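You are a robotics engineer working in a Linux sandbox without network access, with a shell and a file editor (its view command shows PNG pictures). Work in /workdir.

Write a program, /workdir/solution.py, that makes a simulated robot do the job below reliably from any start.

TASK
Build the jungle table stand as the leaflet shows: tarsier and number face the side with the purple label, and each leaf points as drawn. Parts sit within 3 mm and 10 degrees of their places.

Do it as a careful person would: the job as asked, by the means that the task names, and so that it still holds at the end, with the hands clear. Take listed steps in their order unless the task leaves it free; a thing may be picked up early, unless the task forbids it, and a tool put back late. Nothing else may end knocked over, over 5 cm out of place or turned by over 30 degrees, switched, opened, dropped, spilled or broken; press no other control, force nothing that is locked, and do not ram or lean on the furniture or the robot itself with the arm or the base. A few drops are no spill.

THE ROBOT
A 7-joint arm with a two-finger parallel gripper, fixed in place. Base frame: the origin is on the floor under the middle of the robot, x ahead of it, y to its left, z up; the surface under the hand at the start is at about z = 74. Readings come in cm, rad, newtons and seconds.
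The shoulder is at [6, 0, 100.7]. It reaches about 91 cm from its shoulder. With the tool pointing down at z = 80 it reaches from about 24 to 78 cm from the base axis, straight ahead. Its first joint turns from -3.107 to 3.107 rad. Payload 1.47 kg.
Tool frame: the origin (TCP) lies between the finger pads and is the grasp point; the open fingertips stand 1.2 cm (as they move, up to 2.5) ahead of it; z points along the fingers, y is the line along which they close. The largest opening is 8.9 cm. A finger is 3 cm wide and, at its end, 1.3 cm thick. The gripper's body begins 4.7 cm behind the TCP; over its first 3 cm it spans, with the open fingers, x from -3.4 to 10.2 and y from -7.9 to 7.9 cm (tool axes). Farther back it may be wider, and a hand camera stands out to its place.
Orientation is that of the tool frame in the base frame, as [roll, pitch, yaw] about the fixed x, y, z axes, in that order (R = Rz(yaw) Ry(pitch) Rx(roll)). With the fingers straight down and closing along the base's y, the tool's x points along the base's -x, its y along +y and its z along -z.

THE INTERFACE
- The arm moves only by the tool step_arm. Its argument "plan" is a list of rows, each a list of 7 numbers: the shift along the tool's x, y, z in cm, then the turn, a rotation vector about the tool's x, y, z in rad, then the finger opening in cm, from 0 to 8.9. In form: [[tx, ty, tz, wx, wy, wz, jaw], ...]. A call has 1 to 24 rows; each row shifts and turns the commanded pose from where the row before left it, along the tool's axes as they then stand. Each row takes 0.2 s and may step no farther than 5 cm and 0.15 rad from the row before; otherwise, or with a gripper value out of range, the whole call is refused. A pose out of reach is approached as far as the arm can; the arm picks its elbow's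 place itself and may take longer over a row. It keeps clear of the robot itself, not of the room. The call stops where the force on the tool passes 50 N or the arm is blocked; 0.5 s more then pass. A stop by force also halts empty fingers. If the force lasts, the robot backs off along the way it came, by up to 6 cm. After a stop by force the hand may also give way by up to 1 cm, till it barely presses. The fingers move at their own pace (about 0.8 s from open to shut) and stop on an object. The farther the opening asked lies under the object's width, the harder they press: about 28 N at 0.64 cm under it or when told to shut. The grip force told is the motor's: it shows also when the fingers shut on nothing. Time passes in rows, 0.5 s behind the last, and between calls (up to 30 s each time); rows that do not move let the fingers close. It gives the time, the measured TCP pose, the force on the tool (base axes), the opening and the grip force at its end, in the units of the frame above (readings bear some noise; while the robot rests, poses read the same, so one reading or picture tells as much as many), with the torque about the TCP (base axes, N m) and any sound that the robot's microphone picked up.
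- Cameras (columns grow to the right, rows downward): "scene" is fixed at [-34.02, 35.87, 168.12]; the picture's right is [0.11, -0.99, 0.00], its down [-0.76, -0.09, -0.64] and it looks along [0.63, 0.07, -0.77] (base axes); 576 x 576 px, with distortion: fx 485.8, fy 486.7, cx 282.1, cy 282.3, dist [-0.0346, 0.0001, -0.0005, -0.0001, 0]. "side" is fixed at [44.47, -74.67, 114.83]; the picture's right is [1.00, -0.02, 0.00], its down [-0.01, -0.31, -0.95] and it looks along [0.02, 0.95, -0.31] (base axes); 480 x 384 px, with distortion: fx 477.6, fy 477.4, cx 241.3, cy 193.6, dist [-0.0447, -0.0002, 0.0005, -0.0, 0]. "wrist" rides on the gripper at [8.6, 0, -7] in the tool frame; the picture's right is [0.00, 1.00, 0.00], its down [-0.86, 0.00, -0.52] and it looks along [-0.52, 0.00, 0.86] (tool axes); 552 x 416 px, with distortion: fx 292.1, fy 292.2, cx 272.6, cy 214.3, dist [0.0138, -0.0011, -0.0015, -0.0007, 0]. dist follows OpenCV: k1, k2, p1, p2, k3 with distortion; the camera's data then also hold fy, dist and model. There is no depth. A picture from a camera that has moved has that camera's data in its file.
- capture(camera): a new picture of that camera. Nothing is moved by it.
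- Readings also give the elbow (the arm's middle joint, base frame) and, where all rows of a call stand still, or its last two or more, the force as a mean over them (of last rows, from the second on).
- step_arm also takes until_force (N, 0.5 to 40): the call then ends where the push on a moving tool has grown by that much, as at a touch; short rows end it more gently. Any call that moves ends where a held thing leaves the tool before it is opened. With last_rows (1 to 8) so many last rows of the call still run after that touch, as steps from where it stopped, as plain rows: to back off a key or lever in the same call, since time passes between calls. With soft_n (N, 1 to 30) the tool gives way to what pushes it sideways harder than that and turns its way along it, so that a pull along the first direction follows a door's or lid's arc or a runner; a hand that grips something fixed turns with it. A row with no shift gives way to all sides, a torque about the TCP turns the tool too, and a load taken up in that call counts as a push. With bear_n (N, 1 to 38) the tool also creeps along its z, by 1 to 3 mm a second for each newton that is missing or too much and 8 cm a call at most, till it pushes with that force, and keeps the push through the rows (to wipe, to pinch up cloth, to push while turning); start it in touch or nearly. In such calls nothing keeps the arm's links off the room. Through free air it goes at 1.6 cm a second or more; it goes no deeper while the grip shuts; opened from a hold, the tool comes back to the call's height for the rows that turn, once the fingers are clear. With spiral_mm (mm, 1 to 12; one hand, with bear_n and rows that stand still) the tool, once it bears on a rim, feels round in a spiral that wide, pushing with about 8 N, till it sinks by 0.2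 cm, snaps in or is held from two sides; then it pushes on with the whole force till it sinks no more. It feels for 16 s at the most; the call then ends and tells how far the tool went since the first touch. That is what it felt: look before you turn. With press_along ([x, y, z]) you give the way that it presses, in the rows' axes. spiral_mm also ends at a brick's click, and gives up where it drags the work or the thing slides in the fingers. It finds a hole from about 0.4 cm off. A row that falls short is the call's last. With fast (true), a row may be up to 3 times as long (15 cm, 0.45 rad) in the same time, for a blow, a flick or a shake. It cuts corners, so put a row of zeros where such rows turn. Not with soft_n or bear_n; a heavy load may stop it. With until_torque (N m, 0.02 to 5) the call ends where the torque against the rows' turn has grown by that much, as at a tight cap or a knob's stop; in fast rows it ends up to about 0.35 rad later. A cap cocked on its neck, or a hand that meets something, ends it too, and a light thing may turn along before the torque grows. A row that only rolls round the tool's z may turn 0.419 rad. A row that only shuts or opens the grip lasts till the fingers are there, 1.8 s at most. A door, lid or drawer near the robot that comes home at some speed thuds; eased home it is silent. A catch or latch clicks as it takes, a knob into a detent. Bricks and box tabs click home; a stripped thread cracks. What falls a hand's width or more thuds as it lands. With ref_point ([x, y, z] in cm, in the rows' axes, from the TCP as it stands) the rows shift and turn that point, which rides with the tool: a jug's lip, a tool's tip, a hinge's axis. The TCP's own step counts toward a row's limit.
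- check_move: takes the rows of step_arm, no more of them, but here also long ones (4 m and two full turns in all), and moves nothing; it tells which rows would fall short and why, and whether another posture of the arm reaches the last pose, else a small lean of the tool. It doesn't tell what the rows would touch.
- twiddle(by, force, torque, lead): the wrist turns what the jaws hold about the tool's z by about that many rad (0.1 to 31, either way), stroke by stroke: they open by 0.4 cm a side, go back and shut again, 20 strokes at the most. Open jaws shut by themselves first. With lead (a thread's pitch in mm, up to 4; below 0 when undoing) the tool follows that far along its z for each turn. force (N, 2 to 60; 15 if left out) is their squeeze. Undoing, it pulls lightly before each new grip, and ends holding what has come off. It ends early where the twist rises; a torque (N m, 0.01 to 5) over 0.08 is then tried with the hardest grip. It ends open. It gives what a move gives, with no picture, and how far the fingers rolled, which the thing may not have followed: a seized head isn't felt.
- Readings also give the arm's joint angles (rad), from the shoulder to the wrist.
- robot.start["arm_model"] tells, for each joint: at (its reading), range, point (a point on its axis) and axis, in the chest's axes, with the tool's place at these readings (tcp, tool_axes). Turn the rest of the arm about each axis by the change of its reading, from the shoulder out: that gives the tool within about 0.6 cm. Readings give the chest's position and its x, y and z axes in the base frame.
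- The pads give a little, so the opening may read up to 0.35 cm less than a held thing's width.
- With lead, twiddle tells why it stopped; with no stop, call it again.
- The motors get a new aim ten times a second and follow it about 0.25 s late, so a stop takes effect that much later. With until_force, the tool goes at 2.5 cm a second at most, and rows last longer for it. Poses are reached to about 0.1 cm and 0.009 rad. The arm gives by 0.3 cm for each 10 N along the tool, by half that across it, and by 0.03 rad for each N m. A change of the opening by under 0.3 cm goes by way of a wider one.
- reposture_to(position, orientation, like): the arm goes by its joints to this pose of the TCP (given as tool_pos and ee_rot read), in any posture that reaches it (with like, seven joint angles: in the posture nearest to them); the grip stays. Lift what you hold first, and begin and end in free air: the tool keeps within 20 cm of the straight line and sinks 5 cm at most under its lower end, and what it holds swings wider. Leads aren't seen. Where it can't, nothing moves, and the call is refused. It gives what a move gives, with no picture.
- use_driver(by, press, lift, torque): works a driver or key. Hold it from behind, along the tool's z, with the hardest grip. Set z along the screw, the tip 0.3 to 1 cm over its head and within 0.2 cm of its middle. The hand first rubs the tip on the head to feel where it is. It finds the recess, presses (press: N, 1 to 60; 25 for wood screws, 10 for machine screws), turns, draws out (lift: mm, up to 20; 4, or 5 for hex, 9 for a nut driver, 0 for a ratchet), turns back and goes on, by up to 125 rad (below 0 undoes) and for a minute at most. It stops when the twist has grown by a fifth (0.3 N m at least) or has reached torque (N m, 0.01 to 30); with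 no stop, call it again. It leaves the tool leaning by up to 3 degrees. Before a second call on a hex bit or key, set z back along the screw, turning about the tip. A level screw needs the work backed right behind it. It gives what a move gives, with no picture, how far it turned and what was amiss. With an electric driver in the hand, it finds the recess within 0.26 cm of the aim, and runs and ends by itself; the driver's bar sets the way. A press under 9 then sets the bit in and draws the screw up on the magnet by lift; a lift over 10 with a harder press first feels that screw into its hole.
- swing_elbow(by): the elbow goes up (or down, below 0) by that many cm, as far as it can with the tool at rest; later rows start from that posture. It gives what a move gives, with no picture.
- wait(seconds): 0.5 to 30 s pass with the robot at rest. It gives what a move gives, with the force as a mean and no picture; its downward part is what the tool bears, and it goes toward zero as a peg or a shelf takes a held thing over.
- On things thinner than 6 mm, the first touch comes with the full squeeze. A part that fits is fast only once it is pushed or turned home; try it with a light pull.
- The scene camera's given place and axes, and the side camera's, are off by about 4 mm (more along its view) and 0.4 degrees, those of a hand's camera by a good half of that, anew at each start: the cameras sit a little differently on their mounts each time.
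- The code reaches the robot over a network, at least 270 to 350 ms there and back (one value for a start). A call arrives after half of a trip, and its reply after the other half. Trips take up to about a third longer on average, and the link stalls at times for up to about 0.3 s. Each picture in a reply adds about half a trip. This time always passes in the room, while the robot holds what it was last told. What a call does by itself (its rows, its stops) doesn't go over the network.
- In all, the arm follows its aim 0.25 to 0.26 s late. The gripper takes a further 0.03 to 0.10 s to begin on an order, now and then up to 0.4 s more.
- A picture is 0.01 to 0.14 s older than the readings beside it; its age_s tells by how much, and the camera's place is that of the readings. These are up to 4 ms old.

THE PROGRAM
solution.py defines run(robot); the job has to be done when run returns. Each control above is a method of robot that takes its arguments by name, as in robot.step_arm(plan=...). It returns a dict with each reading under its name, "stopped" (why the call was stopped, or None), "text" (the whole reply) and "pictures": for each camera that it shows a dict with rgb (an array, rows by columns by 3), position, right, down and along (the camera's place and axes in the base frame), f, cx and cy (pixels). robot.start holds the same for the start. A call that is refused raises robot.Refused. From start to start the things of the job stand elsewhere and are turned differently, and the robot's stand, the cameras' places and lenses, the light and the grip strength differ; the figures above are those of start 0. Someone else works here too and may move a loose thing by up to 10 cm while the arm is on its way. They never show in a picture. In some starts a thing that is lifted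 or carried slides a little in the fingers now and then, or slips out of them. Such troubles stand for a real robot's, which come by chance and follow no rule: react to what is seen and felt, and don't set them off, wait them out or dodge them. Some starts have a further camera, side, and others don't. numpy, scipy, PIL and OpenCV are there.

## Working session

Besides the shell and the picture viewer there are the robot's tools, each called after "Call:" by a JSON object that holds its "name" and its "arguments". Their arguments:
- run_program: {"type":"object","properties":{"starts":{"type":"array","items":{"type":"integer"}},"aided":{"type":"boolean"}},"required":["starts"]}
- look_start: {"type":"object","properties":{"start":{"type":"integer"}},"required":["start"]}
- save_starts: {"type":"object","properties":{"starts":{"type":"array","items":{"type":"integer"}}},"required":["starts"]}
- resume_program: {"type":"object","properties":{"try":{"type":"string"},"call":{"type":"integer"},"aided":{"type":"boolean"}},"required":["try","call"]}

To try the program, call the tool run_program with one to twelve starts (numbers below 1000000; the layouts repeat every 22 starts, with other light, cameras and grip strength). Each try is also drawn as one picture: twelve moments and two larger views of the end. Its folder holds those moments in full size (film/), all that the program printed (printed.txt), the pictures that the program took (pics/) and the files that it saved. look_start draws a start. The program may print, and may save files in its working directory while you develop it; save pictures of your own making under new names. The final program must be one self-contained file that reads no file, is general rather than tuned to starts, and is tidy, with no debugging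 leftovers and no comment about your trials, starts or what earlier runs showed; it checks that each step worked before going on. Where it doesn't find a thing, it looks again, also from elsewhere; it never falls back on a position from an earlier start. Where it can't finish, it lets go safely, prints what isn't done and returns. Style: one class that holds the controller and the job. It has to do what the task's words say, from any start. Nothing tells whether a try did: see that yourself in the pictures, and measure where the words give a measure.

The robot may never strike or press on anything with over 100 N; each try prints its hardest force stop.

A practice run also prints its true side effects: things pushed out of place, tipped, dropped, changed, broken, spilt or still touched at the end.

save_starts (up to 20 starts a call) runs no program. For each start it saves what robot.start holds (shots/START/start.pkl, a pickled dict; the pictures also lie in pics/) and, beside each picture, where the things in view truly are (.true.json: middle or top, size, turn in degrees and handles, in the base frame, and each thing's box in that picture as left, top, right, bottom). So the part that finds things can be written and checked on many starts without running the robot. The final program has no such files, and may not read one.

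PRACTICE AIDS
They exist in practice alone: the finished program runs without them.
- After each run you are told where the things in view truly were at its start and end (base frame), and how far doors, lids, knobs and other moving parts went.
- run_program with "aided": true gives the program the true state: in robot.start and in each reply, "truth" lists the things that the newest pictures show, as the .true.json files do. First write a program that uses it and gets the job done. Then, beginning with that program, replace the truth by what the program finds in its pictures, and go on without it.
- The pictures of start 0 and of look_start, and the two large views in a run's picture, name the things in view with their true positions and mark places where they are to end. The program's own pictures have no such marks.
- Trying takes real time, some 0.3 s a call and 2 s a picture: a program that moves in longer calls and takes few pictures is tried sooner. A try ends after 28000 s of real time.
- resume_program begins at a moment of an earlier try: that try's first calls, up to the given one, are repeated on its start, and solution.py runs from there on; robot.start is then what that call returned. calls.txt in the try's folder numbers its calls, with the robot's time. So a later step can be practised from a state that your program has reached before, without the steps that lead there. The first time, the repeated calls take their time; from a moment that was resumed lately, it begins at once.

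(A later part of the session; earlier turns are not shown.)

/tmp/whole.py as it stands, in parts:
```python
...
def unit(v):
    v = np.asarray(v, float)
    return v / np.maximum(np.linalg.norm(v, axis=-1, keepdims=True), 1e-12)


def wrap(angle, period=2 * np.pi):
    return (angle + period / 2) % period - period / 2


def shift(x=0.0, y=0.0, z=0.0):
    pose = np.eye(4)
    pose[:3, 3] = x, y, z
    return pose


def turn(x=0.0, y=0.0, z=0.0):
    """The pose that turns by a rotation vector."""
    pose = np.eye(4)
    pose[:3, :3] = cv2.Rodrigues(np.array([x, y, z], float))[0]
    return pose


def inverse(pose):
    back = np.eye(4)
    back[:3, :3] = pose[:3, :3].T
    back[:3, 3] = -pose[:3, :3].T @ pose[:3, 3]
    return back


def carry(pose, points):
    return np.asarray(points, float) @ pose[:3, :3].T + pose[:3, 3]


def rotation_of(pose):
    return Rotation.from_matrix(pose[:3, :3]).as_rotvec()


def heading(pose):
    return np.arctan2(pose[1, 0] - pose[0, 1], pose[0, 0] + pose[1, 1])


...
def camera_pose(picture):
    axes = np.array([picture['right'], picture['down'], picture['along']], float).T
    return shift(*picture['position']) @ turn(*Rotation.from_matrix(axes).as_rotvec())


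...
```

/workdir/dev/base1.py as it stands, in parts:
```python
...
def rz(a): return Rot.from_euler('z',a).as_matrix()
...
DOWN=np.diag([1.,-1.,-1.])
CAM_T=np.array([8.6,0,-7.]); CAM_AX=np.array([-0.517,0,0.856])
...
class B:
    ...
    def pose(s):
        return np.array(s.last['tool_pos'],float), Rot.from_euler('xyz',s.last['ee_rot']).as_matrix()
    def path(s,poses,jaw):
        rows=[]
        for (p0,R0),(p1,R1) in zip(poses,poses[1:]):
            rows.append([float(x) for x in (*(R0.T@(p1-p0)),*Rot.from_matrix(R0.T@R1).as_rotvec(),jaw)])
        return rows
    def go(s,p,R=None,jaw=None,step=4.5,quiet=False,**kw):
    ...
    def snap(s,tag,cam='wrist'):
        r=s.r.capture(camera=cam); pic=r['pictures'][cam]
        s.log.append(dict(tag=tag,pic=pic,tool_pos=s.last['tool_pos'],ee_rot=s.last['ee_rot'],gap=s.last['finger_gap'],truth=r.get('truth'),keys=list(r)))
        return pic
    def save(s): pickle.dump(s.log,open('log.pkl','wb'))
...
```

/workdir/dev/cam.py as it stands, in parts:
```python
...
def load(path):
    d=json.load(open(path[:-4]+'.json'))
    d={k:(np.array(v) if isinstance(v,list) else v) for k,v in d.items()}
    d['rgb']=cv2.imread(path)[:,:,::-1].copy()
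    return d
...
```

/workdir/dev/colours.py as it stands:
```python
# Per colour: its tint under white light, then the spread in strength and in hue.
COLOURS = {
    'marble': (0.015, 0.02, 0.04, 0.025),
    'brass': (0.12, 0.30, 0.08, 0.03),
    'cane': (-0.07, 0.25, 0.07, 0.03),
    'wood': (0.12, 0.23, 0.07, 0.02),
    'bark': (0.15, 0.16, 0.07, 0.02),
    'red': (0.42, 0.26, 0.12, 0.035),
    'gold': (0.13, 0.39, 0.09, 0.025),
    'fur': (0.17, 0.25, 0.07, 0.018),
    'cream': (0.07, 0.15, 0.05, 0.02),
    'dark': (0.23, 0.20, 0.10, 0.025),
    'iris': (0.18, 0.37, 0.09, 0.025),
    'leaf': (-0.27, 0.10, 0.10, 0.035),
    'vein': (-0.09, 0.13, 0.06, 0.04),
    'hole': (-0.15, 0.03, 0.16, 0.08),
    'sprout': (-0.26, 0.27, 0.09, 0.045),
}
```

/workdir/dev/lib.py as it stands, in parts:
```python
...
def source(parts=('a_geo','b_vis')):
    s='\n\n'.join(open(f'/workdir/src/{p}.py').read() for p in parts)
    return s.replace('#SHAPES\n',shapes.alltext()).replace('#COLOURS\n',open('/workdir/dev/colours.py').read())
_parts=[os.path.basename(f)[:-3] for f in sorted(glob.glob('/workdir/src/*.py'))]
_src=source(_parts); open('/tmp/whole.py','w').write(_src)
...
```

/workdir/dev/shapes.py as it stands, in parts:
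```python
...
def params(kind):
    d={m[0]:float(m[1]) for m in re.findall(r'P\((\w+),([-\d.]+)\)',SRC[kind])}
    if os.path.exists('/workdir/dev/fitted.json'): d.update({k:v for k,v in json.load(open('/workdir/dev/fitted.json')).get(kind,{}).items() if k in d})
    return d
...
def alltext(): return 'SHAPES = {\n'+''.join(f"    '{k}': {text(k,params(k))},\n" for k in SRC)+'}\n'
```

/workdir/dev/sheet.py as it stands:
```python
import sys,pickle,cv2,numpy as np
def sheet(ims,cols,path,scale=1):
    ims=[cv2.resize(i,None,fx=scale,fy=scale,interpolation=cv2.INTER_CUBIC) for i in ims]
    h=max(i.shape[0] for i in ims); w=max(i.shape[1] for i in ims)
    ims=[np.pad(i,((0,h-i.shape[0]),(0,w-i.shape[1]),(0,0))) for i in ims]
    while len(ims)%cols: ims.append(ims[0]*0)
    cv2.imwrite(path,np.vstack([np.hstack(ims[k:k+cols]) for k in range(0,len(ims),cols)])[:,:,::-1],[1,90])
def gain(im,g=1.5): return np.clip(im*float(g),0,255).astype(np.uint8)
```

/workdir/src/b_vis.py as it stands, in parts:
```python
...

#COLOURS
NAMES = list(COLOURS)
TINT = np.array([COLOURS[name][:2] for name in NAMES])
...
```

View /workdir/v/a.jpg

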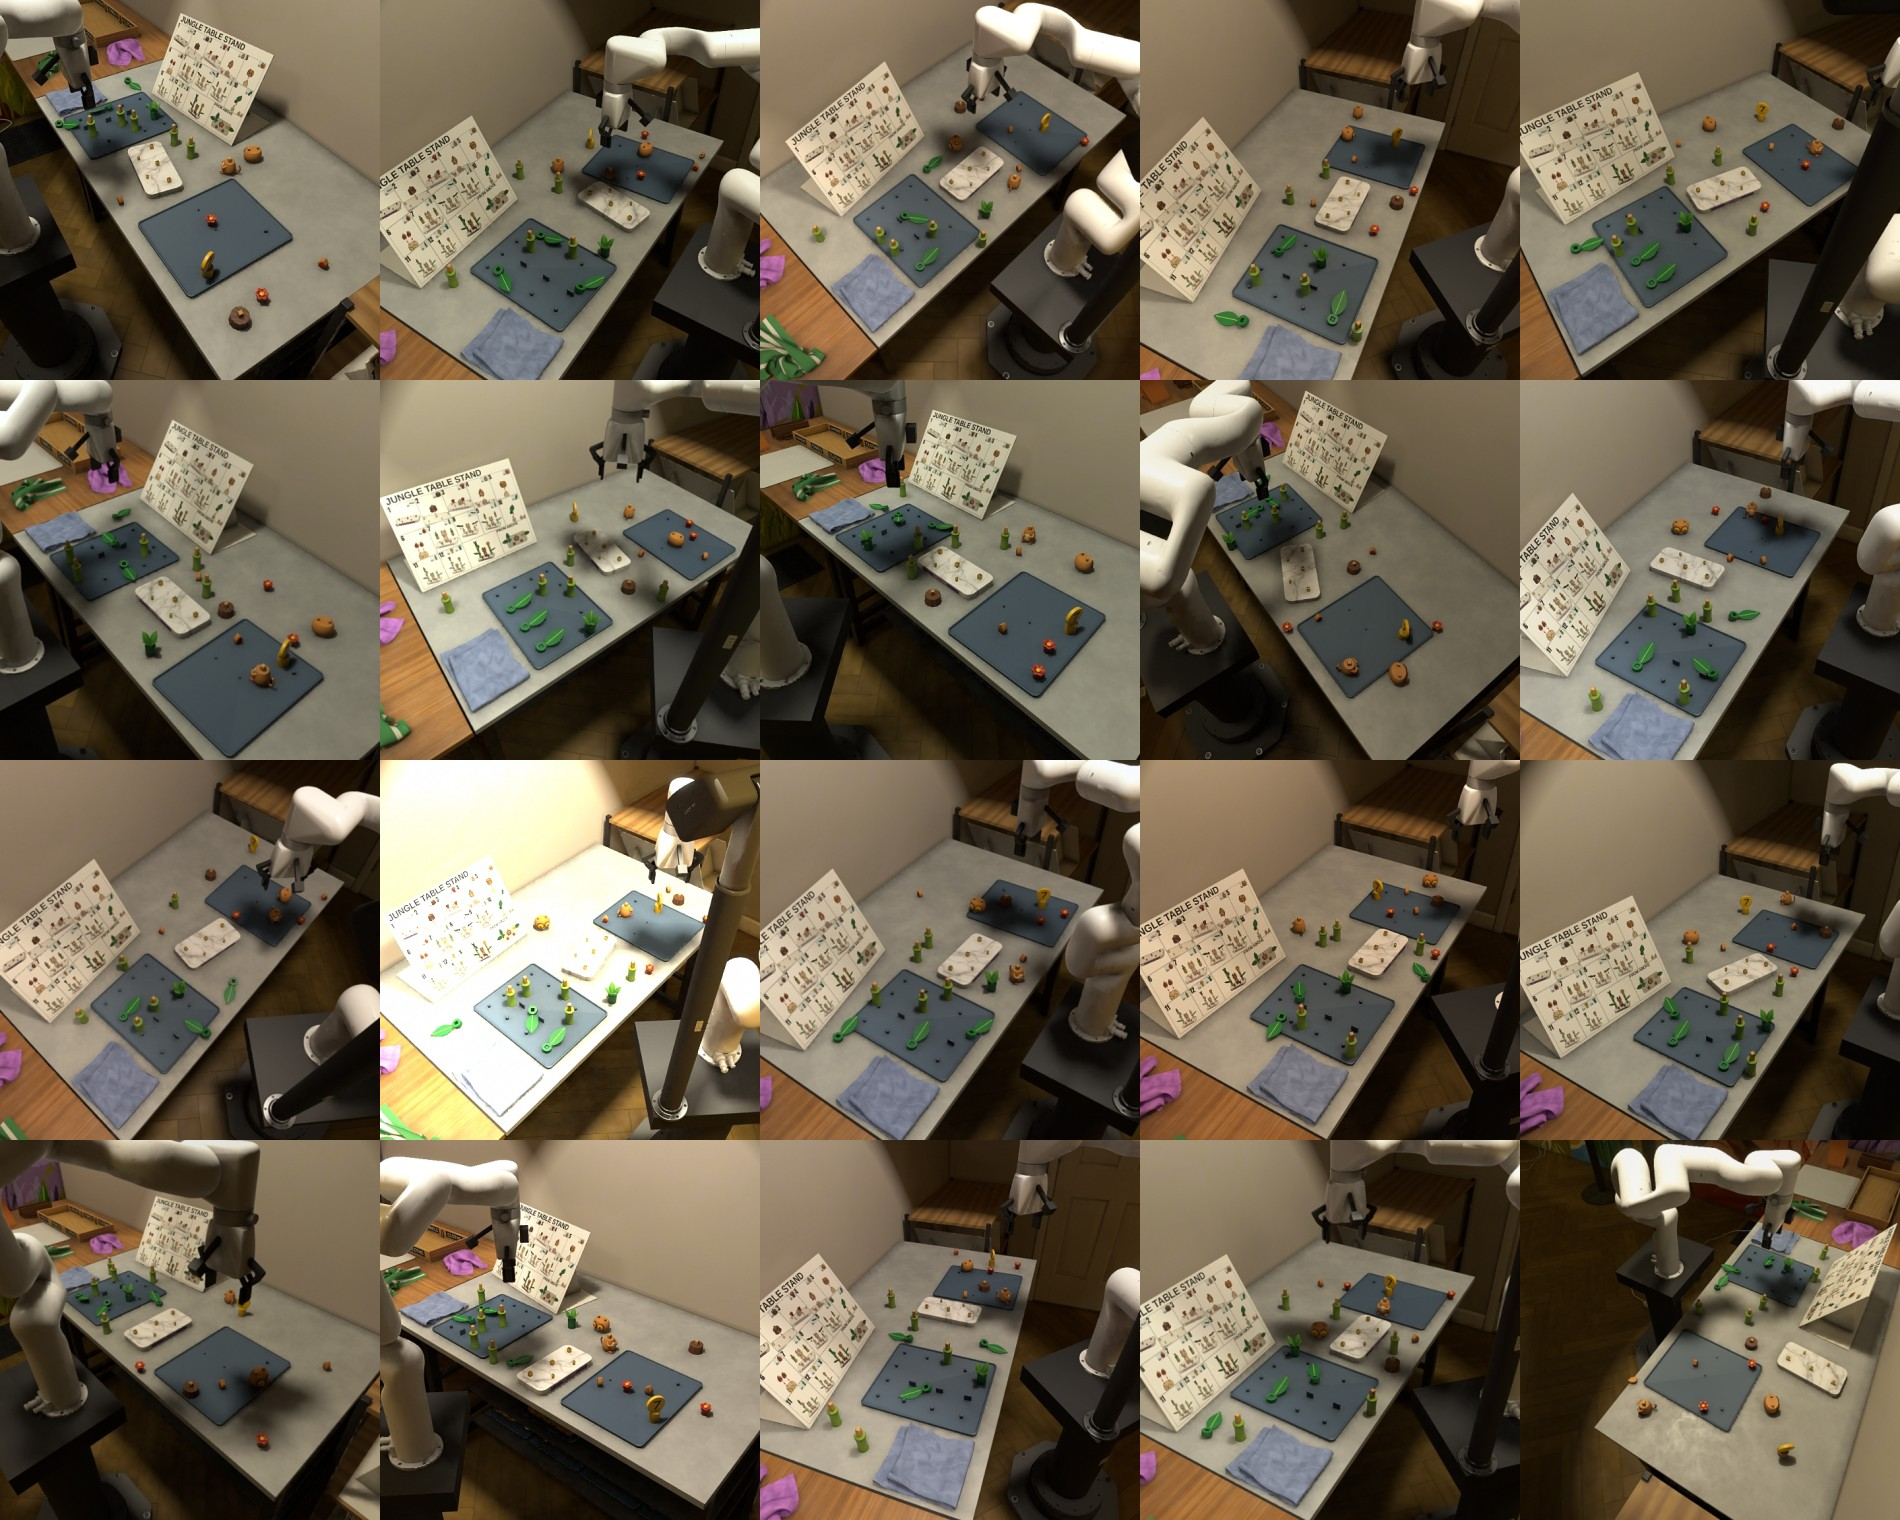

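```bash
cd /workdir
cat > dev/make.py <<'E'
import sys,glob,os; sys.path.insert(0,'/workdir/dev')
import shapes
s='\n\n'.join(open(f).read() for f in sorted(glob.glob('/workdir/src/*.py')))
s=s.replace('#SHAPES\n',shapes.alltext()).replace('#COLOURS\n',open('/workdir/dev/colours.py').read())
for a in sys.argv[1:]: s+='\n\n'+open(f'/workdir/dev/{a}.py').read()
compile(s,'solution.py','exec'); open('/workdir/solution.py','w').write(s); print(s.count('\n'),'lines')
E
cat > dev/x_survey.py <<'E'
exec_base = None
E
cat dev/base1.py > dev/x_survey.py; cat >> dev/x_survey.py <<'E'
def run(robot):
    s=B(robot); p0,R0=s.pose()
    first=True
    for r,tilt,azs in ((42,31,(-55,-20,15,50,85)),(56,50,(85,57,29,1,-27,-55))):
        for a in np.radians(azs):
            R=rz(a)@DOWN@Rot.from_euler('y',-np.radians(tilt)).as_matrix()
            c=np.array([6+r*np.cos(a),r*np.sin(a),111.])
            p=c-R@CAM_T
            if first:
                s.last=robot.reposture_to(position=[float(x) for x in p],orientation=[float(x) for x in Rot.from_matrix(R).as_euler('xyz')],like=[float(a),0,0,1.5,0,1.0,0]); first=False
                print(s.last['joint angles'],s.last['stopped'])
            else: s.go(p,R,quiet=True)
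            s.snap('survey')
    print(s.last['joint angles'])
    s.log[0]['start']={k:v for k,v in robot.start.items() if k!='pictures'}
    s.log[0]['start']['wrist']={k:v for k,v in robot.start['pictures']['wrist'].items() if k!='rgb'}
    s.save()
E
python3 dev/make.py x_survey; python3 - <<'E'
import pickle
st=pickle.load(open('/workdir/shots/3/start.pkl','rb'))
print({k:v for k,v in st['pictures']['wrist'].items() if k!='rgb'}, st['tool_pos'], st['ee_rot'], st['chest position'], st['chest axes'])
import numpy as np
from scipy.spatial.transform import Rotation as Rot
R=np.diag([1,-1,-1.])@Rot.from_euler('y',-np.radians(31)).as_matrix(); print(R@[-.517,0,.856],R[:,2])
E
```

```text
487 lines
{'position': array([ 36.22,  -5.55, 106.47]), 'right': array([-1.e-03,  1.e+00,  2.e-04]), 'down': array([8.554e-01, 7.000e-04, 5.180e-01]), 'along': array([ 5.180e-01,  7.000e-04, -8.554e-01]), 'f': 292.1, 'cx': 272.6, 'cy': 214.3, 'fy': 292.2, 'dist': array([ 0.0138, -0.0011, -0.0015, -0.0007,  0.    ]), 'model': 'radial', 'age_s': 0.04} [44.74, -5.53, 99.49] [3.142, 0.0, -3.142] [0.01, 0.0, 100.7] [[1.0, 0.0, 0.0], [0.0, 1.0, 0.0], [0.0, 0.0, 1.0]]
[-0.88402809  0.         -0.46746052] [-0.51503807  0.         -0.8571673 ]
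```

```bash
cd /workdir; sed -i "s/Rot.from_euler('y',-np.radians(tilt))/Rot.from_euler('y',np.radians(tilt))/" dev/x_survey.py; python3 dev/make.py x_survey
```

```text
487 lines
```

Call:
{"name": "run_program", "arguments": {"starts": [21], "aided": true}}

```text
start 21: the program ran to its end; ended at 33 s after 22 calls; force stops 0; side effects: none; picture: runs/012_start21/film.png
truly, at the start (base frame, cm): marble plinth middle [75.3, -16.3, 75.8], turned 176.0 degrees; bamboo cane middle [61.4, 40.8, 77.9], turned -44.0 degrees; bamboo cane middle [48.0, -8.8, 77.9], turned 48.0 degrees; bamboo cane middle [62.6, 25.2, 77.9], turned -4.0 degrees; bamboo cane middle [49.8, 0.3, 77.9], turned 98.0 degrees; bamboo cane middle [29.7, -14.3, 77.9], turned -97.0 degrees; bamboo leaf middle [29.9, 3.9, 75.0], turned 86.0 degrees; bamboo leaf middle [42.0, 24.7, 75.9], turned -90.0 degrees; bamboo leaf middle [29.3, 12.7, 75.4], turned 178.0 degrees; leaf crown middle [50.4, 24.5, 77.6], turned -32.0 degrees; number sign middle [77.2, -46.6, 77.8], turned 39.0 degrees; tree stump middle [53.5, -17.5, 75.9], turned 86.0 degrees; tarsier body middle [35.7, -55.3, 76.8], turned -55.0 degrees; tarsier head middle [68.5, -35.3, 76.4], turned 121.0 degrees; tarsier ear middle [40.6, -34.6, 76.0], turned -81.0 degrees; tarsier ear middle [25.7, -50.2, 74.6], turned -53.0 degrees
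truly, at the end (base frame, cm): marble plinth middle [75.3, -16.3, 75.8], turned 176.0 degrees; bamboo cane middle [61.4, 40.8, 77.9], turned -44.0 degrees; bamboo cane middle [48.0, -8.8, 77.9], turned 48.0 degrees; bamboo cane middle [62.6, 25.2, 77.9], turned -4.0 degrees; bamboo cane middle [49.8, 0.3, 77.9], turned 98.0 degrees; bamboo cane middle [29.7, -14.3, 77.9], turned -97.0 degrees; bamboo leaf middle [29.9, 3.9, 75.0], turned 86.0 degrees; bamboo leaf middle [42.0, 24.7, 75.9], turned -90.0 degrees; bamboo leaf middle [29.3, 12.7, 75.4], turned 178.0 degrees; leaf crown middle [50.4, 24.5, 77.6], turned -32.0 degrees; number sign middle [77.2, -46.6, 77.8], turned 39.0 degrees; tree stump middle [53.5, -17.5, 75.9], turned 86.0 degrees; tarsier body middle [35.7, -55.3, 76.8], turned -55.0 degrees; tarsier head middle [68.5, -35.3, 76.4], turned 121.0 degrees; tarsier ear middle [40.6, -34.6, 76.0], turned -81.0 degrees; tarsier ear middle [25.7, -50.2, 74.6], turned -53.0 degrees
[0.099, -1.133, -0.84, 2.646, -1.121, 1.086, 0.806] None
[-0.185, -0.065, -0.946, 2.358, -1.148, -0.103, 0.995]
```

```bash
cd /workdir/dev; python3 - <<'E'
from lib import *
L=pickle.load(open('/workdir/runs/012_start21/log.pkl','rb'))
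sheet([l['pic']['rgb'][::-1,::-1] for l in L],3,'../v/a.jpg',0.9)
for l in L[:11]: print(np.round(l['tool_pos']),np.round(l['pic']['along'],2))
E
cat ../runs/012_start21/calls.txt | head -5 | cut -c1-300
```

```text
[ 28. -31. 101.] [-0.    0.01 -1.  ]
[ 42. -13. 101.] [-0.  0. -1.]
[ 43.  10. 100.] [ 0. -0. -1.]
[ 31.  29. 101.] [-0. -0. -1.]
[  9.  38. 100.] [-0.  0. -1.]
[ 11.  55. 100.] [ 0.03  0.32 -0.95]
[ 36.  47. 100.] [ 0.17  0.27 -0.95]
[ 55.  27. 100.] [ 0.28  0.16 -0.95]
[ 62.   1. 100.] [ 0.32  0.   -0.95]
[ 56. -25. 100.] [ 0.29 -0.14 -0.95]
[ 38. -46. 100.] [ 0.18 -0.27 -0.95]
1 4.5 s reposture_to
2 4.8 s capture
3 7.2 s step_arm
4 7.6 s capture
5 10.1 s step_arm
```

View /workdir/v/a.jpg

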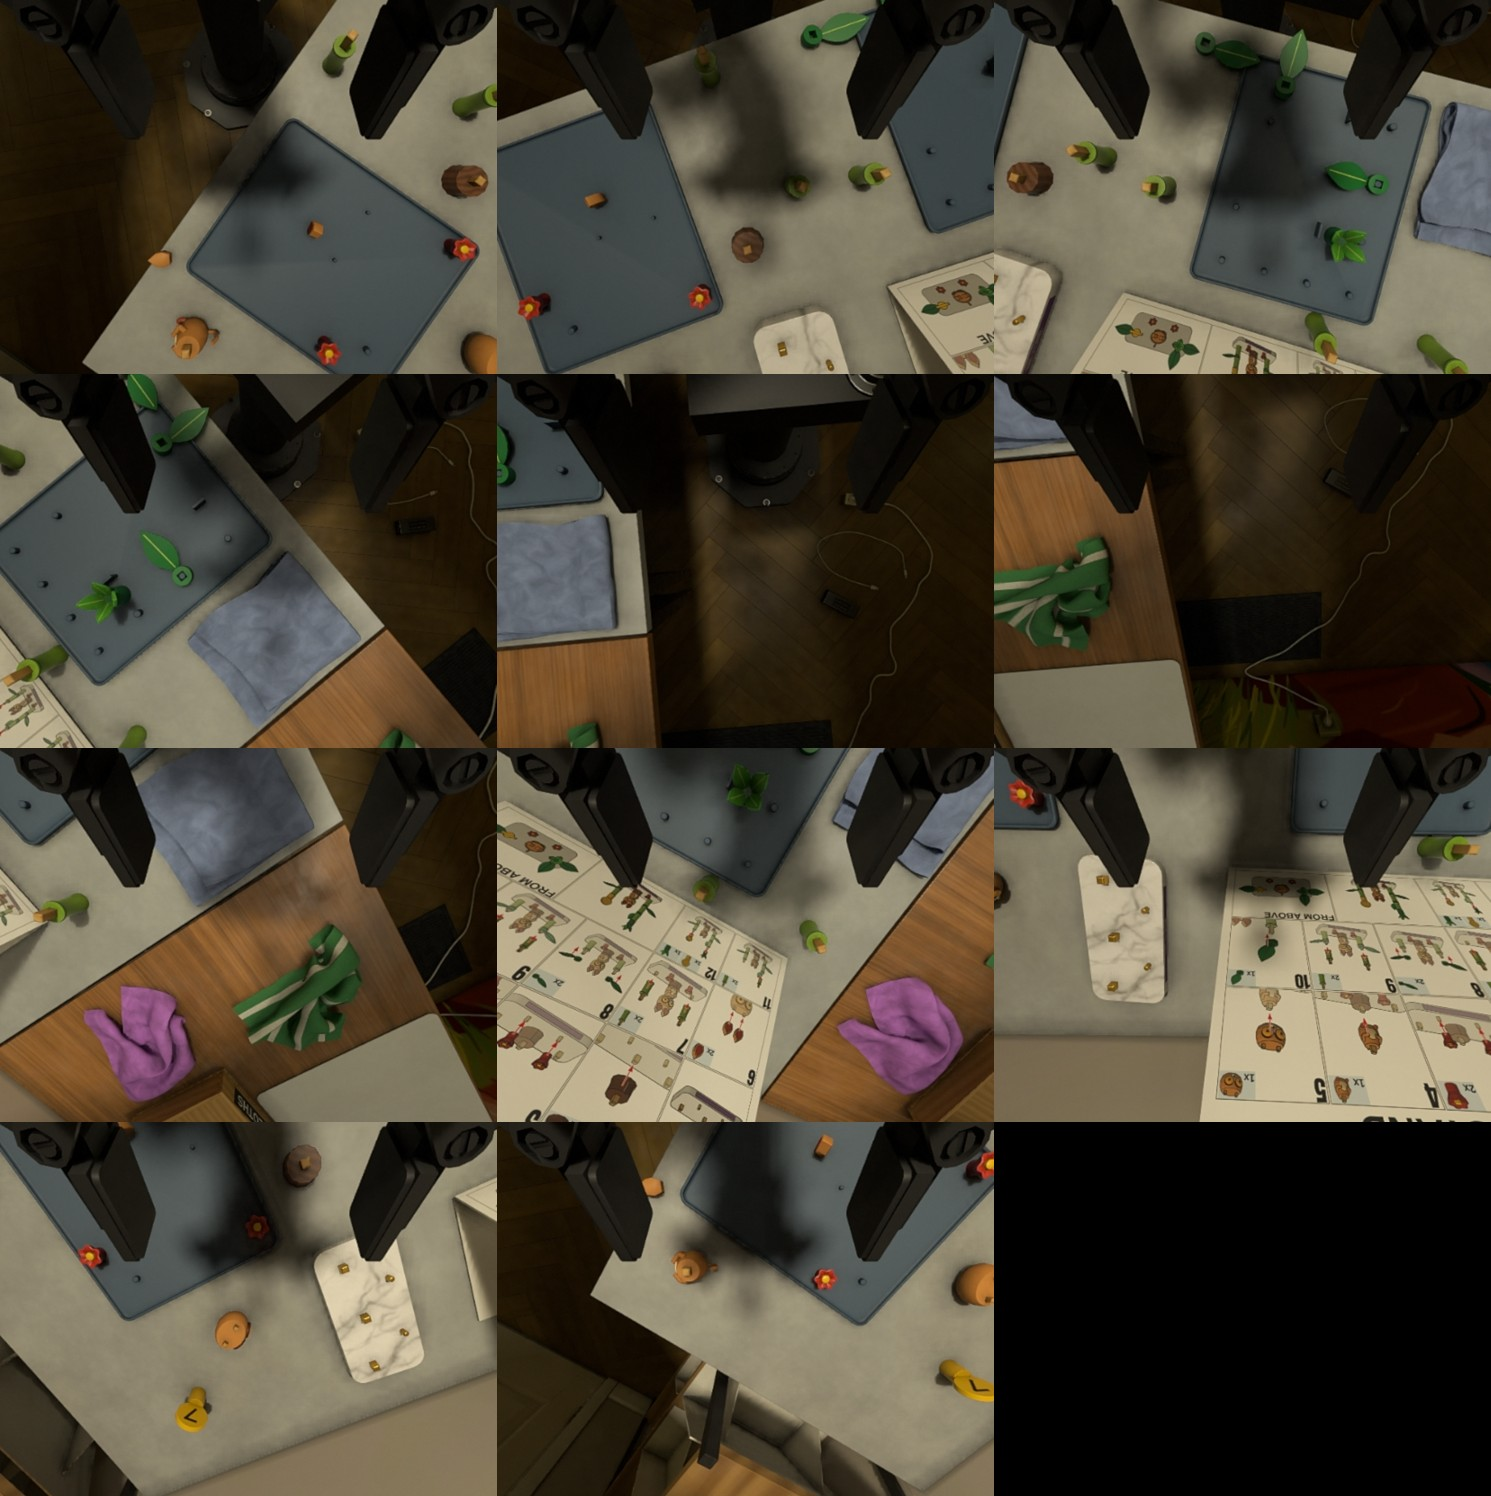

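```bash
cd /workdir/dev; cat > t6.py <<'E'
from lib import *
st=pickle.load(open('/workdir/shots/3/start.pkl','rb')); m=st['arm_model']
chest=shift(*st['chest position']); chest[:3,:3]=np.array(st['chest axes']).T
t0=shift(*m['tcp']); t0[:3,:3]=np.array(m['tool_axes']).T
def fk(q):
    pose=chest; P=[];A=[]
    for a,at,p,ax in zip(q,m['at'],np.array(m['point']),np.array(m['axis'])):
        P.append(carry(pose,p));A.append(pose[:3,:3]@ax)
        pose=pose@shift(*p)@turn(*(ax*(a-at)))@shift(*-p)
    return pose@t0,np.array(P),np.array(A)
for q in ([0,0,0,0,0,0,0],[0,0,0,1.57,0,1.57,0],[0,0.3,0,1.57,0,1.27,0.5]):
    T,P,A=fk(q); print(T.round(2),P.round(1),A.round(2),sep='\n')
L=pickle.load(open('/workdir/runs/012_start21/log.pkl','rb'))
T,_,_=fk([-0.185, -0.065, -0.946, 2.358, -1.148, -0.103, 0.995]); print(T[:3,3],L[-1]['tool_pos'])
print(st['elbow'],fk(st['joint angles'])[1][2:4])
for s in range(0,40,6):
    st=pickle.load(open(f'/workdir/shots/{s}/start.pkl','rb'))
    T=shift(*st['tool_pos']); T[:3,:3]=Rotation.from_euler('xyz',st['ee_rot']).as_matrix()
    C=inverse(T)@camera_pose(st['pictures']['wrist']); print(C[:3,3].round(2),rotation_of(C).round(4),st['chest position'])
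E
python3 t6.py
```

```text
[[ -1.    -0.    -0.    -4.11]
 [  0.    -1.    -0.     0.  ]
 [ -0.    -0.     1.   188.93]
 [  0.     0.     0.     1.  ]]
[[  6.    0.  100.7]
 [  6.    0.  100.7]
 [  6.   -0.  130. ]
 [ 11.3  -0.  130. ]
 [  3.5   0.  164.2]
 [  3.5   0.  164.2]
 [ -4.1   0.  173.9]]
[[ 0.  0.  1.]
 [-0.  1.  0.]
 [-0. -0.  1.]
 [ 0.  1.  0.]
 [-0. -0.  1.]
 [ 0.  1.  0.]
 [-0. -0.  1.]]
[[  1.     0.     0.    53.15]
 [  0.    -1.    -0.     0.  ]
 [  0.     0.    -1.   113.12]
 [  0.     0.     0.     1.  ]]
[[  6.    0.  100.7]
 [  6.    0.  100.7]
 [  6.   -0.  130. ]
 [ 11.3  -0.  130. ]
 [ 45.5  -0.  137.8]
 [ 45.5  -0.  137.8]
 [ 53.1   0.  128.1]]
[[ 0.  0.  1.]
 [-0.  1.  0.]
 [-0. -0.  1.]
 [ 0.  1.  0.]
 [ 1. -0.  0.]
 [ 0.  1.  0.]
 [ 0. -0. -1.]]
[[ 0.88 -0.48  0.   62.34]
 [-0.48 -0.88 -0.    0.  ]
 [ 0.   -0.   -1.   99.79]
 [ 0.    0.    0.    1.  ]]
[[  6.    0.  100.7]
 [  6.    0.  100.7]
 [ 14.7  -0.  128.7]
 [ 19.7  -0.  127.1]
 [ 54.7  -0.  124.5]
 [ 54.7  -0.  124.5]
 [ 62.3   0.  114.8]]
[[ 0.    0.    1.  ]
 [-0.    1.    0.  ]
 [ 0.3  -0.    0.96]
 [ 0.    1.    0.  ]
 [ 0.96 -0.   -0.29]
 [ 0.    1.    0.  ]
 [ 0.   -0.   -1.  ]]
[ 37.74087955 -45.53056895  99.86517145] [37.74, -45.54, 99.94]
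[4.23, -19.13, 123.16] [[ -0.51090367 -19.63674013 121.44648289]
 [  4.4281376  -19.42223794 123.1986416 ]]
[ 8.6  -0.04 -6.99] [-0.4261 -0.4254  1.5281] [-0.01, 0.01, 100.7]
[ 8.6   0.05 -7.01] [-0.4268 -0.4253  1.5307] [0.0, -0.01, 100.7]
[ 8.51 -0.06 -6.99] [-0.428  -0.4255  1.5278] [-0.01, -0.0, 100.7]
[ 8.62  0.04 -6.98] [-0.4258 -0.4261  1.5274] [0.01, -0.0, 100.69]
[ 8.59  0.04 -7.01] [-0.4239 -0.4256  1.5277] [0.01, -0.0, 100.7]
[ 8.51 -0.03 -7.  ] [-0.4271 -0.4259  1.5279] [0.0, -0.0, 100.7]
[ 8.59  0.   -7.02] [-0.4271 -0.4259  1.5284] [-0.01, -0.01, 100.71]
```

```bash
cd /workdir; cat > src/d_job.py <<'E'
# ---------------------------------------------------------------- the arm and the job

SHOULDER = np.array([6.0, 0.0, 100.7])
TABLE = 74.0
WIDE = 8.9
FINGERS_DOWN = turn(x=np.pi)
CAMERA = shift(8.6, 0, -7) @ turn(y=-0.5435) @ turn(z=np.pi / 2)


def bearing(point):
    return np.arctan2(point[1] - SHOULDER[1], point[0] - SHOULDER[0])


def to_polar(pose):
    """A tool pose as bearing, distance, height, two leans and its roll from the bearing."""
    way = bearing(pose[:3, 3])
    local = turn(z=-way) @ pose
    lean = unit(np.cross(-UP, local[:3, 2])) * np.arccos(np.clip(-local[2, 2], -1, 1))
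    roll = heading(turn(*-lean) @ local @ FINGERS_DOWN)
    return np.array([way, np.linalg.norm((pose[:3, 3] - SHOULDER)[:2]), pose[2, 3], *lean[:2], roll])


def from_polar(way, distance, height, lean_x, lean_y, roll):
    return (shift(*SHOULDER[:2], height) @ turn(z=way) @ shift(distance)
            @ turn(lean_x, lean_y) @ turn(z=roll) @ FINGERS_DOWN)


class StandBuilder:
    """Drives the arm, and builds the stand with it."""

    def __init__(self, robot):
        self.robot = robot
        self.jaw = WIDE
        self.note(robot.start)
        self.chest = shift(*robot.start['chest position'])
        self.chest[:3, :3] = np.transpose(robot.start['chest axes'])
        self.arm = Record(**{key: np.array(value) for key, value in robot.start['arm_model'].items()})

    # ------------------------------------------------------------ moving

    def note(self, reply):
        self.reply = reply
        self.tool = shift(*reply['tool_pos']) @ turn(*Rotation.from_euler('xyz', reply['ee_rot']).as_rotvec())
        return not reply['stopped']

    def arm_at(self, angles):
        """The tool's pose, and a point and the axis of each joint."""
        pose, points, axes = self.chest, [], []
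        for change, point, axis in zip(angles - self.arm.at, self.arm.point, self.arm.axis):
            points.append(carry(pose, point))
            axes.append(pose[:3, :3] @ axis)
            pose = pose @ shift(*point) @ turn(*axis * change) @ shift(*-point)
        tool = shift(*self.arm.tcp)
        tool[:3, :3] = self.arm.tool_axes.T
        return pose @ tool, np.array(points), np.array(axes)

    def posture(self, pose):
        """How the arm stands, elbow up, to give a tool pose. None if it is out of reach."""
        way, distance, *_, roll = to_polar(pose)
        if distance < 21 or np.linalg.norm(carry(pose, [0, 0, -24.7]) - SHOULDER) > 72:
            return None
        angles = np.array([way, 0.2, 0.0, 1.6, 0.0, 1.2, -roll])
        ease = np.array([1, 1, 0.03, 1, 1, 1, 1])
        for _ in range(25):
            tool, points, axes = self.arm_at(angles)
            error = np.r_[(pose - tool)[:3, 3] / 30, Rotation.from_matrix(pose[:3, :3] @ tool[:3, :3].T).as_rotvec()]
            if np.linalg.norm(error) < 2e-3:
                inside = (angles > self.arm.range[:, 0] + 0.15) & (angles < self.arm.range[:, 1] - 0.15)
                return Record(angles=angles, joints=points) if inside.all() and angles[3] > 0.68 else None
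            rates = np.c_[np.cross(axes, tool[:3, 3] - points) / 30, axes].T
            step = ease * (rates.T @ np.linalg.solve(rates * ease @ rates.T + 1e-3 * np.eye(6), error))
            angles = angles + step / max(1, np.abs(step).max() / 0.5)
            angles[3] = max(angles[3], 0.6)
        return None

    def way_to(self, goal, start=None, pace=4.0):
        """Poses on an arc round the shoulder, along which the wrist never rolls through its stop."""
        here, there = to_polar(self.tool if start is None else start), to_polar(goal)
        if start is None:
            last = self.reply['joint angles'][6]
            here[5] = wrap(here[5] + last) - last if abs(here[5]) > 2.4 else here[5]
        change = there - here
        length = np.linalg.norm([change[0] * max(here[1], there[1]), change[1], change[2]])
        angle = abs(change[0] + change[5]) + np.linalg.norm(change[3:5]) + abs(change[0]) * 0.5
        count = int(max(length / pace, angle / 0.14)) + 1
        return [from_polar(*here + change * (k + 1) / count) for k in range(count)]

    def follow(self, poses, **options):
        """Runs through the poses and tells whether the arm got to the last."""
        for first in range(0, len(poses), 24):
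            stretch = poses[first:first + 24]
            steps = [inverse(a) @ b for a, b in zip([self.tool] + stretch, stretch)]
            rows = [[float(v) for v in (*step[:3, 3], *rotation_of(step), self.jaw)] for step in steps]
            if not self.note(self.robot.step_arm(plan=rows, **options)):
                return False
        return True

    def move(self, goal, pace=4.0, **options):
        return self.follow(self.way_to(goal, pace=pace), **options)

    def reposture(self, pose):
        return self.note(self.robot.reposture_to(
            position=pose[:3, 3].tolist(), orientation=Rotation.from_matrix(pose[:3, :3]).as_euler('xyz').tolist(),
            like=self.posture(pose).angles.tolist()))
E
cat > dev/x_survey.py <<'E'
import pickle
def run(robot):
    s=StandBuilder(robot); log=[]
    first=True
    for r,tilt,azs in ((38,28,(-58,-22,14,50,86)),(55,47,(86,58,30,2,-26,-54))):
        for a in np.radians(azs):
            pose=from_polar(a,r,101,0,-np.radians(tilt),0)
            if first: s.reposture(pose); first=False; print(s.posture(pose).angles.round(2),s.reply['joint angles'])
            else: s.move(pose)
            r_=robot.capture(camera='wrist'); log.append(dict(pic=r_['pictures']['wrist'],truth=r_.get('truth')))
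    print(s.posture(pose).angles.round(2),s.reply['joint angles'])
    pickle.dump(log,open('log.pkl','wb'))
    if TEST:
        pose=from_polar(0.2,45,95,0,0,0.5); s.move(pose)
        def err(tag,goal): print(tag,(s.tool-goal)[:3,3].round(2),rotation_of(s.tool@inverse(goal)).round(3))
        err('arrive',pose)
        for k in range(3):
            s.note(robot.wait(seconds=1)); err('wait',pose)
        for k in range(3):
            s.follow([s.tool]); err('zero',pose)
        for k in range(4):
            s.follow([pose]); err('fix',pose); s.note(robot.wait(seconds=1)); err('  wait',pose)
        for d in (0.3,1.5):
          for k in range(5):
            g=shift(z=-d*(1-k%2))@pose; s.move(g,pace=0.5); err(f'z{d}',g); s.note(robot.wait(seconds=1)); err('  wait',g)
          s.move(pose)
        for k in range(6):
            g=shift(z=-.5*(k+1))@pose; s.follow([shift(z=-.5)@s.tool]); err('open',g)
E
sed -i '1a TEST=True' dev/x_survey.py; python3 dev/make.py x_survey
```

```text
547 lines
```

Call:
{"name": "run_program", "arguments": {"starts": [21], "aided": true}}

```text
start 21: the program ran to its end; ended at 98 s after 65 calls; force stops 0; side effects: none; picture: runs/013_start21/film.png
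truly, at the start (base frame, cm): marble plinth middle [75.3, -16.3, 75.8], turned 176.0 degrees; bamboo cane middle [61.4, 40.8, 77.9], turned -44.0 degrees; bamboo cane middle [48.0, -8.8, 77.9], turned 48.0 degrees; bamboo cane middle [62.6, 25.2, 77.9], turned -4.0 degrees; bamboo cane middle [49.8, 0.3, 77.9], turned 98.0 degrees; bamboo cane middle [29.7, -14.3, 77.9], turned -97.0 degrees; bamboo leaf middle [29.9, 3.9, 75.0], turned 86.0 degrees; bamboo leaf middle [42.0, 24.7, 75.9], turned -90.0 degrees; bamboo leaf middle [29.3, 12.7, 75.4], turned 178.0 degrees; leaf crown middle [50.4, 24.5, 77.6], turned -32.0 degrees; number sign middle [77.2, -46.6, 77.8], turned 39.0 degrees; tree stump middle [53.5, -17.5, 75.9], turned 86.0 degrees; tarsier body middle [35.7, -55.3, 76.8], turned -55.0 degrees; tarsier head middle [68.5, -35.3, 76.4], turned 121.0 degrees; tarsier ear middle [40.6, -34.6, 76.0], turned -81.0 degrees; tarsier ear middle [25.7, -50.2, 74.6], turned -53.0 degrees
truly, at the end (base frame, cm): marble plinth middle [75.3, -16.3, 75.8], turned 176.0 degrees; bamboo cane middle [61.4, 40.8, 77.9], turned -44.0 degrees; bamboo cane middle [48.0, -8.8, 77.9], turned 48.0 degrees; bamboo cane middle [62.6, 25.2, 77.9], turned -4.0 degrees; bamboo cane middle [49.8, 0.3, 77.9], turned 98.0 degrees; bamboo cane middle [29.7, -14.3, 77.9], turned -97.0 degrees; bamboo leaf middle [29.9, 3.9, 75.0], turned 86.0 degrees; bamboo leaf middle [42.0, 24.7, 75.9], turned -90.0 degrees; bamboo leaf middle [29.3, 12.7, 75.4], turned 178.0 degrees; leaf crown middle [50.4, 24.5, 77.6], turned -32.0 degrees; number sign middle [77.2, -46.6, 77.8], turned 39.0 degrees; tree stump middle [53.5, -17.5, 75.9], turned 86.0 degrees; tarsier body middle [35.7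, -55.3, 76.8], turned -55.0 degrees; tarsier head middle [68.5, -35.3, 76.4], turned 121.0 degrees; tarsier ear middle [40.6, -34.6, 76.0], turned -81.0 degrees; tarsier ear middle [25.7, -50.2, 74.6], turned -53.0 degrees
[-1.01 -0.69 -0.    2.7   0.    0.65 -0.  ] [-0.99, -0.691, -0.023, 2.697, -0.023, 0.649, 0.014]
[-0.94 -0.12 -0.    2.46  0.   -0.01 -0.  ] [-1.026, -0.127, 0.098, 2.464, 0.101, -0.016, -0.08]
arrive [ 0.25 -0.19 -0.36] [-0.007  0.001  0.   ]
wait [ 0.24 -0.17 -0.37] [-0.007  0.001 -0.002]
wait [ 0.24 -0.17 -0.37] [-0.007  0.001 -0.002]
wait [ 0.24 -0.17 -0.37] [-0.007  0.001 -0.002]
zero [ 0.24 -0.17 -0.37] [-0.007  0.001 -0.002]
zero [ 0.24 -0.17 -0.37] [-0.007  0.001 -0.002]
zero [ 0.24 -0.17 -0.37] [-0.007  0.001 -0.002]
fix [-0.06 -0.02 -0.06] [ 0.004 -0.002 -0.002]
  wait [-0.01  0.03  0.  ] [ 0.001 -0.002 -0.   ]
fix [-0.01  0.03  0.  ] [ 0.001 -0.002 -0.   ]
  wait [-0.01  0.03  0.  ] [ 0.001 -0.002 -0.   ]
fix [-0.01  0.03  0.  ] [ 0.001 -0.002 -0.   ]
  wait [-0.01  0.03  0.  ] [ 0.001 -0.002 -0.   ]
fix [ 0.07 -0.06  0.  ] [-0.005  0.005  0.002]
  wait [ 0.06 -0.05  0.  ] [-0.005  0.005  0.002]
z0.3 [ 0.04 -0.06 -0.02] [ 0.    -0.003 -0.   ]
  wait [ 0.04 -0.05  0.  ] [ 0.    -0.003  0.002]
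z0.3 [-0.09  0.04  0.04] [ 0.    -0.003 -0.   ]
  wait [-0.08  0.04  0.03] [ 0.    -0.003  0.002]
z0.3 [-0.01 -0.05 -0.02] [ 0.    -0.003 -0.   ]
  wait [-0.02 -0.04 -0.01] [ 0.    -0.003  0.002]
z0.3 [0.12 0.02 0.03] [ 0.001  0.007 -0.003]
  wait [0.1  0.06 0.03] [-0.     0.009 -0.004]
z0.3 [-0.    0.01  0.04] [ 0.006  0.002 -0.004]
  wait [-0.01  0.01  0.04] [ 0.004  0.001 -0.004]
z1.5 [ 0.02  0.06 -0.04] [ 0.006  0.002 -0.004]
  wait [ 0.01  0.05 -0.03] [ 0.004  0.001 -0.004]
z1.5 [ 0.02 -0.02  0.01] [-0.004 -0.004  0.003]
  wait [ 0.03 -0.01  0.02] [-0.004 -0.004  0.003]
z1.5 [ 0.04 -0.05 -0.02] [ 0.005 -0.001  0.003]
  wait [ 0.04 -0.05  0.  ] [ 0.005 -0.001  0.003]
z1.5 [-0.07  0.04 -0.05] [-0.     0.006 -0.005]
  wait [-0.07  0.04 -0.06] [ 0.001  0.007 -0.005]
z1.5 [-0.   -0.07  0.01] [-0.003 -0.005  0.003]
  wait [-0.   -0.08  0.03] [-0.003 -0.005  0.003]
open [-0.05  0.03  0.11] [ 0.004  0.001 -0.003]
open [-0.04  0.01  0.07] [ 0.003  0.002 -0.003]
open [-0.04 -0.01  0.15] [ 0.004  0.001 -0.005]
open [-0.16  0.05  0.04] [ 0.004  0.001 -0.003]
open [-0.07  0.05  0.08] [ 0.004  0.001 -0.005]
open [-0.   -0.08  0.01] [ 0.004  0.001 -0.005]
```

```bash
cd /workdir; cat > dev/x_move.py <<'E'
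def run(robot):
    s=StandBuilder(robot)
    aim=from_polar(0.0,45,98,0,0,0.5); s.reposture(aim)
    def err(tag):
        a=((s.tool-aim)[:3,3]*100).round().astype(int); s.note(robot.wait(seconds=.6))
        print(tag,a,((s.tool-aim)[:3,3]*100).round().astype(int),(1000*rotation_of(s.tool@inverse(aim))).round().astype(int))
    def go(steps,**kw):
        nonlocal aim
        rows=[]
        for st in steps:
            g=shift(*st[:3])@aim@turn(*(st[3:] or (0,0,0))); d=inverse(aim)@g; aim=g
            rows.append([float(v) for v in (*d[:3,3],*rotation_of(d),8.9)])
        s.note(robot.step_arm(plan=rows,**kw))
    err('rep')
    for k in range(6): go([(0,0,-.5)]); err('z.5')
    for k in range(4): go([(0,0,1.5*(-1)**k)]); err('z1.5')
    for k in range(4): go([(0,0,.15*(-1)**k)]*10); err('z.15x10')
    for k in range(4): go([(0,0,.5*(-1)**k)]*3,until_force=5); err('zuf')
    for k in range(6): go([(.04,0,0)]); err('x.04')
    for k in range(4): go([(0,.3*(-1)**k,0)]); err('y.3')
    for k in range(4): go([(0,0,0,0,.004,0)]); err('ry')
    for k in range(4): go([(0,4*(-1)**k,0,0,0,.14*(-1)**k)]*6); err('long')
E
python3 dev/make.py x_move
```

```text
540 lines
```

Call:
{"name": "run_program", "arguments": {"starts": [21]}}

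```text
start 21: the program ran to its end; ended at 107 s after 74 calls; force stops 0; side effects: none; picture: runs/014_start21/film.png
truly, at the start (base frame, cm): marble plinth middle [75.3, -16.3, 75.8], turned 176.0 degrees; bamboo cane middle [61.4, 40.8, 77.9], turned -44.0 degrees; bamboo cane middle [48.0, -8.8, 77.9], turned 48.0 degrees; bamboo cane middle [62.6, 25.2, 77.9], turned -4.0 degrees; bamboo cane middle [49.8, 0.3, 77.9], turned 98.0 degrees; bamboo cane middle [29.7, -14.3, 77.9], turned -97.0 degrees; bamboo leaf middle [29.9, 3.9, 75.0], turned 86.0 degrees; bamboo leaf middle [42.0, 24.7, 75.9], turned -90.0 degrees; bamboo leaf middle [29.3, 12.7, 75.4], turned 178.0 degrees; leaf crown middle [50.4, 24.5, 77.6], turned -32.0 degrees; number sign middle [77.2, -46.6, 77.8], turned 39.0 degrees; tree stump middle [53.5, -17.5, 75.9], turned 86.0 degrees; tarsier body middle [35.7, -55.3, 76.8], turned -55.0 degrees; tarsier head middle [68.5, -35.3, 76.4], turned 121.0 degrees; tarsier ear middle [40.6, -34.6, 76.0], turned -81.0 degrees; tarsier ear middle [25.7, -50.2, 74.6], turned -53.0 degrees
truly, at the end (base frame, cm): marble plinth middle [75.3, -16.3, 75.8], turned 176.0 degrees; bamboo cane middle [61.4, 40.8, 77.9], turned -44.0 degrees; bamboo cane middle [48.0, -8.8, 77.9], turned 48.0 degrees; bamboo cane middle [62.6, 25.2, 77.9], turned -4.0 degrees; bamboo cane middle [49.8, 0.3, 77.9], turned 98.0 degrees; bamboo cane middle [29.7, -14.3, 77.9], turned -97.0 degrees; bamboo leaf middle [29.9, 3.9, 75.0], turned 86.0 degrees; bamboo leaf middle [42.0, 24.7, 75.9], turned -90.0 degrees; bamboo leaf middle [29.3, 12.7, 75.4], turned 178.0 degrees; leaf crown middle [50.4, 24.5, 77.6], turned -32.0 degrees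; number sign middle [77.2, -46.6, 77.8], turned 39.0 degrees; tree stump middle [53.5, -17.5, 75.9], turned 86.0 degrees; tarsier body middle [35.7, -55.3, 76.8], turned -55.0 degrees; tarsier head middle [68.5, -35.3, 76.4], turned 121.0 degrees; tarsier ear middle [40.6, -34.6, 76.0], turned -81.0 degrees; tarsier ear middle [25.7, -50.2, 74.6], turned -53.0 degrees
rep [-1 -1 -4] [-3  1 -1] [1 1 1]
z.5 [1 0 6] [2 0 8] [1 1 1]
z.5 [-3 -5  7] [-4 -5  7] [1 1 1]
z.5 [ 5 -3  8] [ 4 -3  8] [1 1 1]
z.5 [ 4 -6  8] [  4 -11   9] [1 1 1]
z.5 [  7 -10   6] [  7 -10   6] [1 1 1]
z.5 [ 3 -3  0] [  7 -10   3] [1 1 1]
z1.5 [4 8 1] [ 4  6 -1] [1 1 1]
z1.5 [ 5 -3  3] [ 5 -3  2] [1 1 1]
z1.5 [ 3 -3 -1] [ 3 -4 -2] [1 1 1]
z1.5 [ 6 -5 -5] [ 5 -3 -3] [1 1 1]
z.15x10 [-2  5  4] [-4  5  0] [1 1 1]
z.15x10 [  6 -11  -8] [ 6 -9 -6] [1 1 1]
z.15x10 [-3 -4  2] [-4 -4 -1] [1 1 1]
z.15x10 [-7 -2 -2] [-5  1  1] [1 1 1]
zuf [-3 -8 -3] [-3 -7 -5] [1 1 1]
zuf [-6  7 -2] [-5  3 -1] [1 1 1]
zuf [-3  4  4] [-4  4  1] [1 1 1]
zuf [-1  5  3] [0 6 5] [1 1 1]
x.04 [ 1 -3  6] [ 1 -1  7] [1 1 1]
x.04 [-3 -1  6] [-3 -1  6] [1 1 1]
x.04 [-1  3  4] [-1  2  5] [1 1 1]
x.04 [ 3 -1  4] [2 1 5] [1 1 1]
x.04 [-2  1  5] [-2  1  5] [1 1 1]
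x.04 [ 8 -3  3] [ 8 -2  5] [1 1 1]
y.3 [2 5 8] [1 4 6] [1 1 1]
y.3 [2 6 5] [2 7 6] [1 1 1]
y.3 [3 1 6] [11  4  5] [1 1 1]
y.3 [1 2 2] [1 2 2] [1 1 1]
ry [1 2 2] [1 2 2] [-1  4  1]
ry [2 0 5] [1 1 2] [2 0 1]
ry [1 1 2] [1 1 2] [0 3 1]
ry [-1 -1  2] [0 0 2] [ 2 -1  1]
long [ 6 17 14] [ 2 13 17] [ 4 -1 -2]
long [ -1 -17   3] [  1 -13   4] [ 5 -1 -1]
long [-4  1  1] [-6  1  0] [-4  0  3]
long [ 23 -32   1] [ 20 -28  -3] [-1  4 -1]
```

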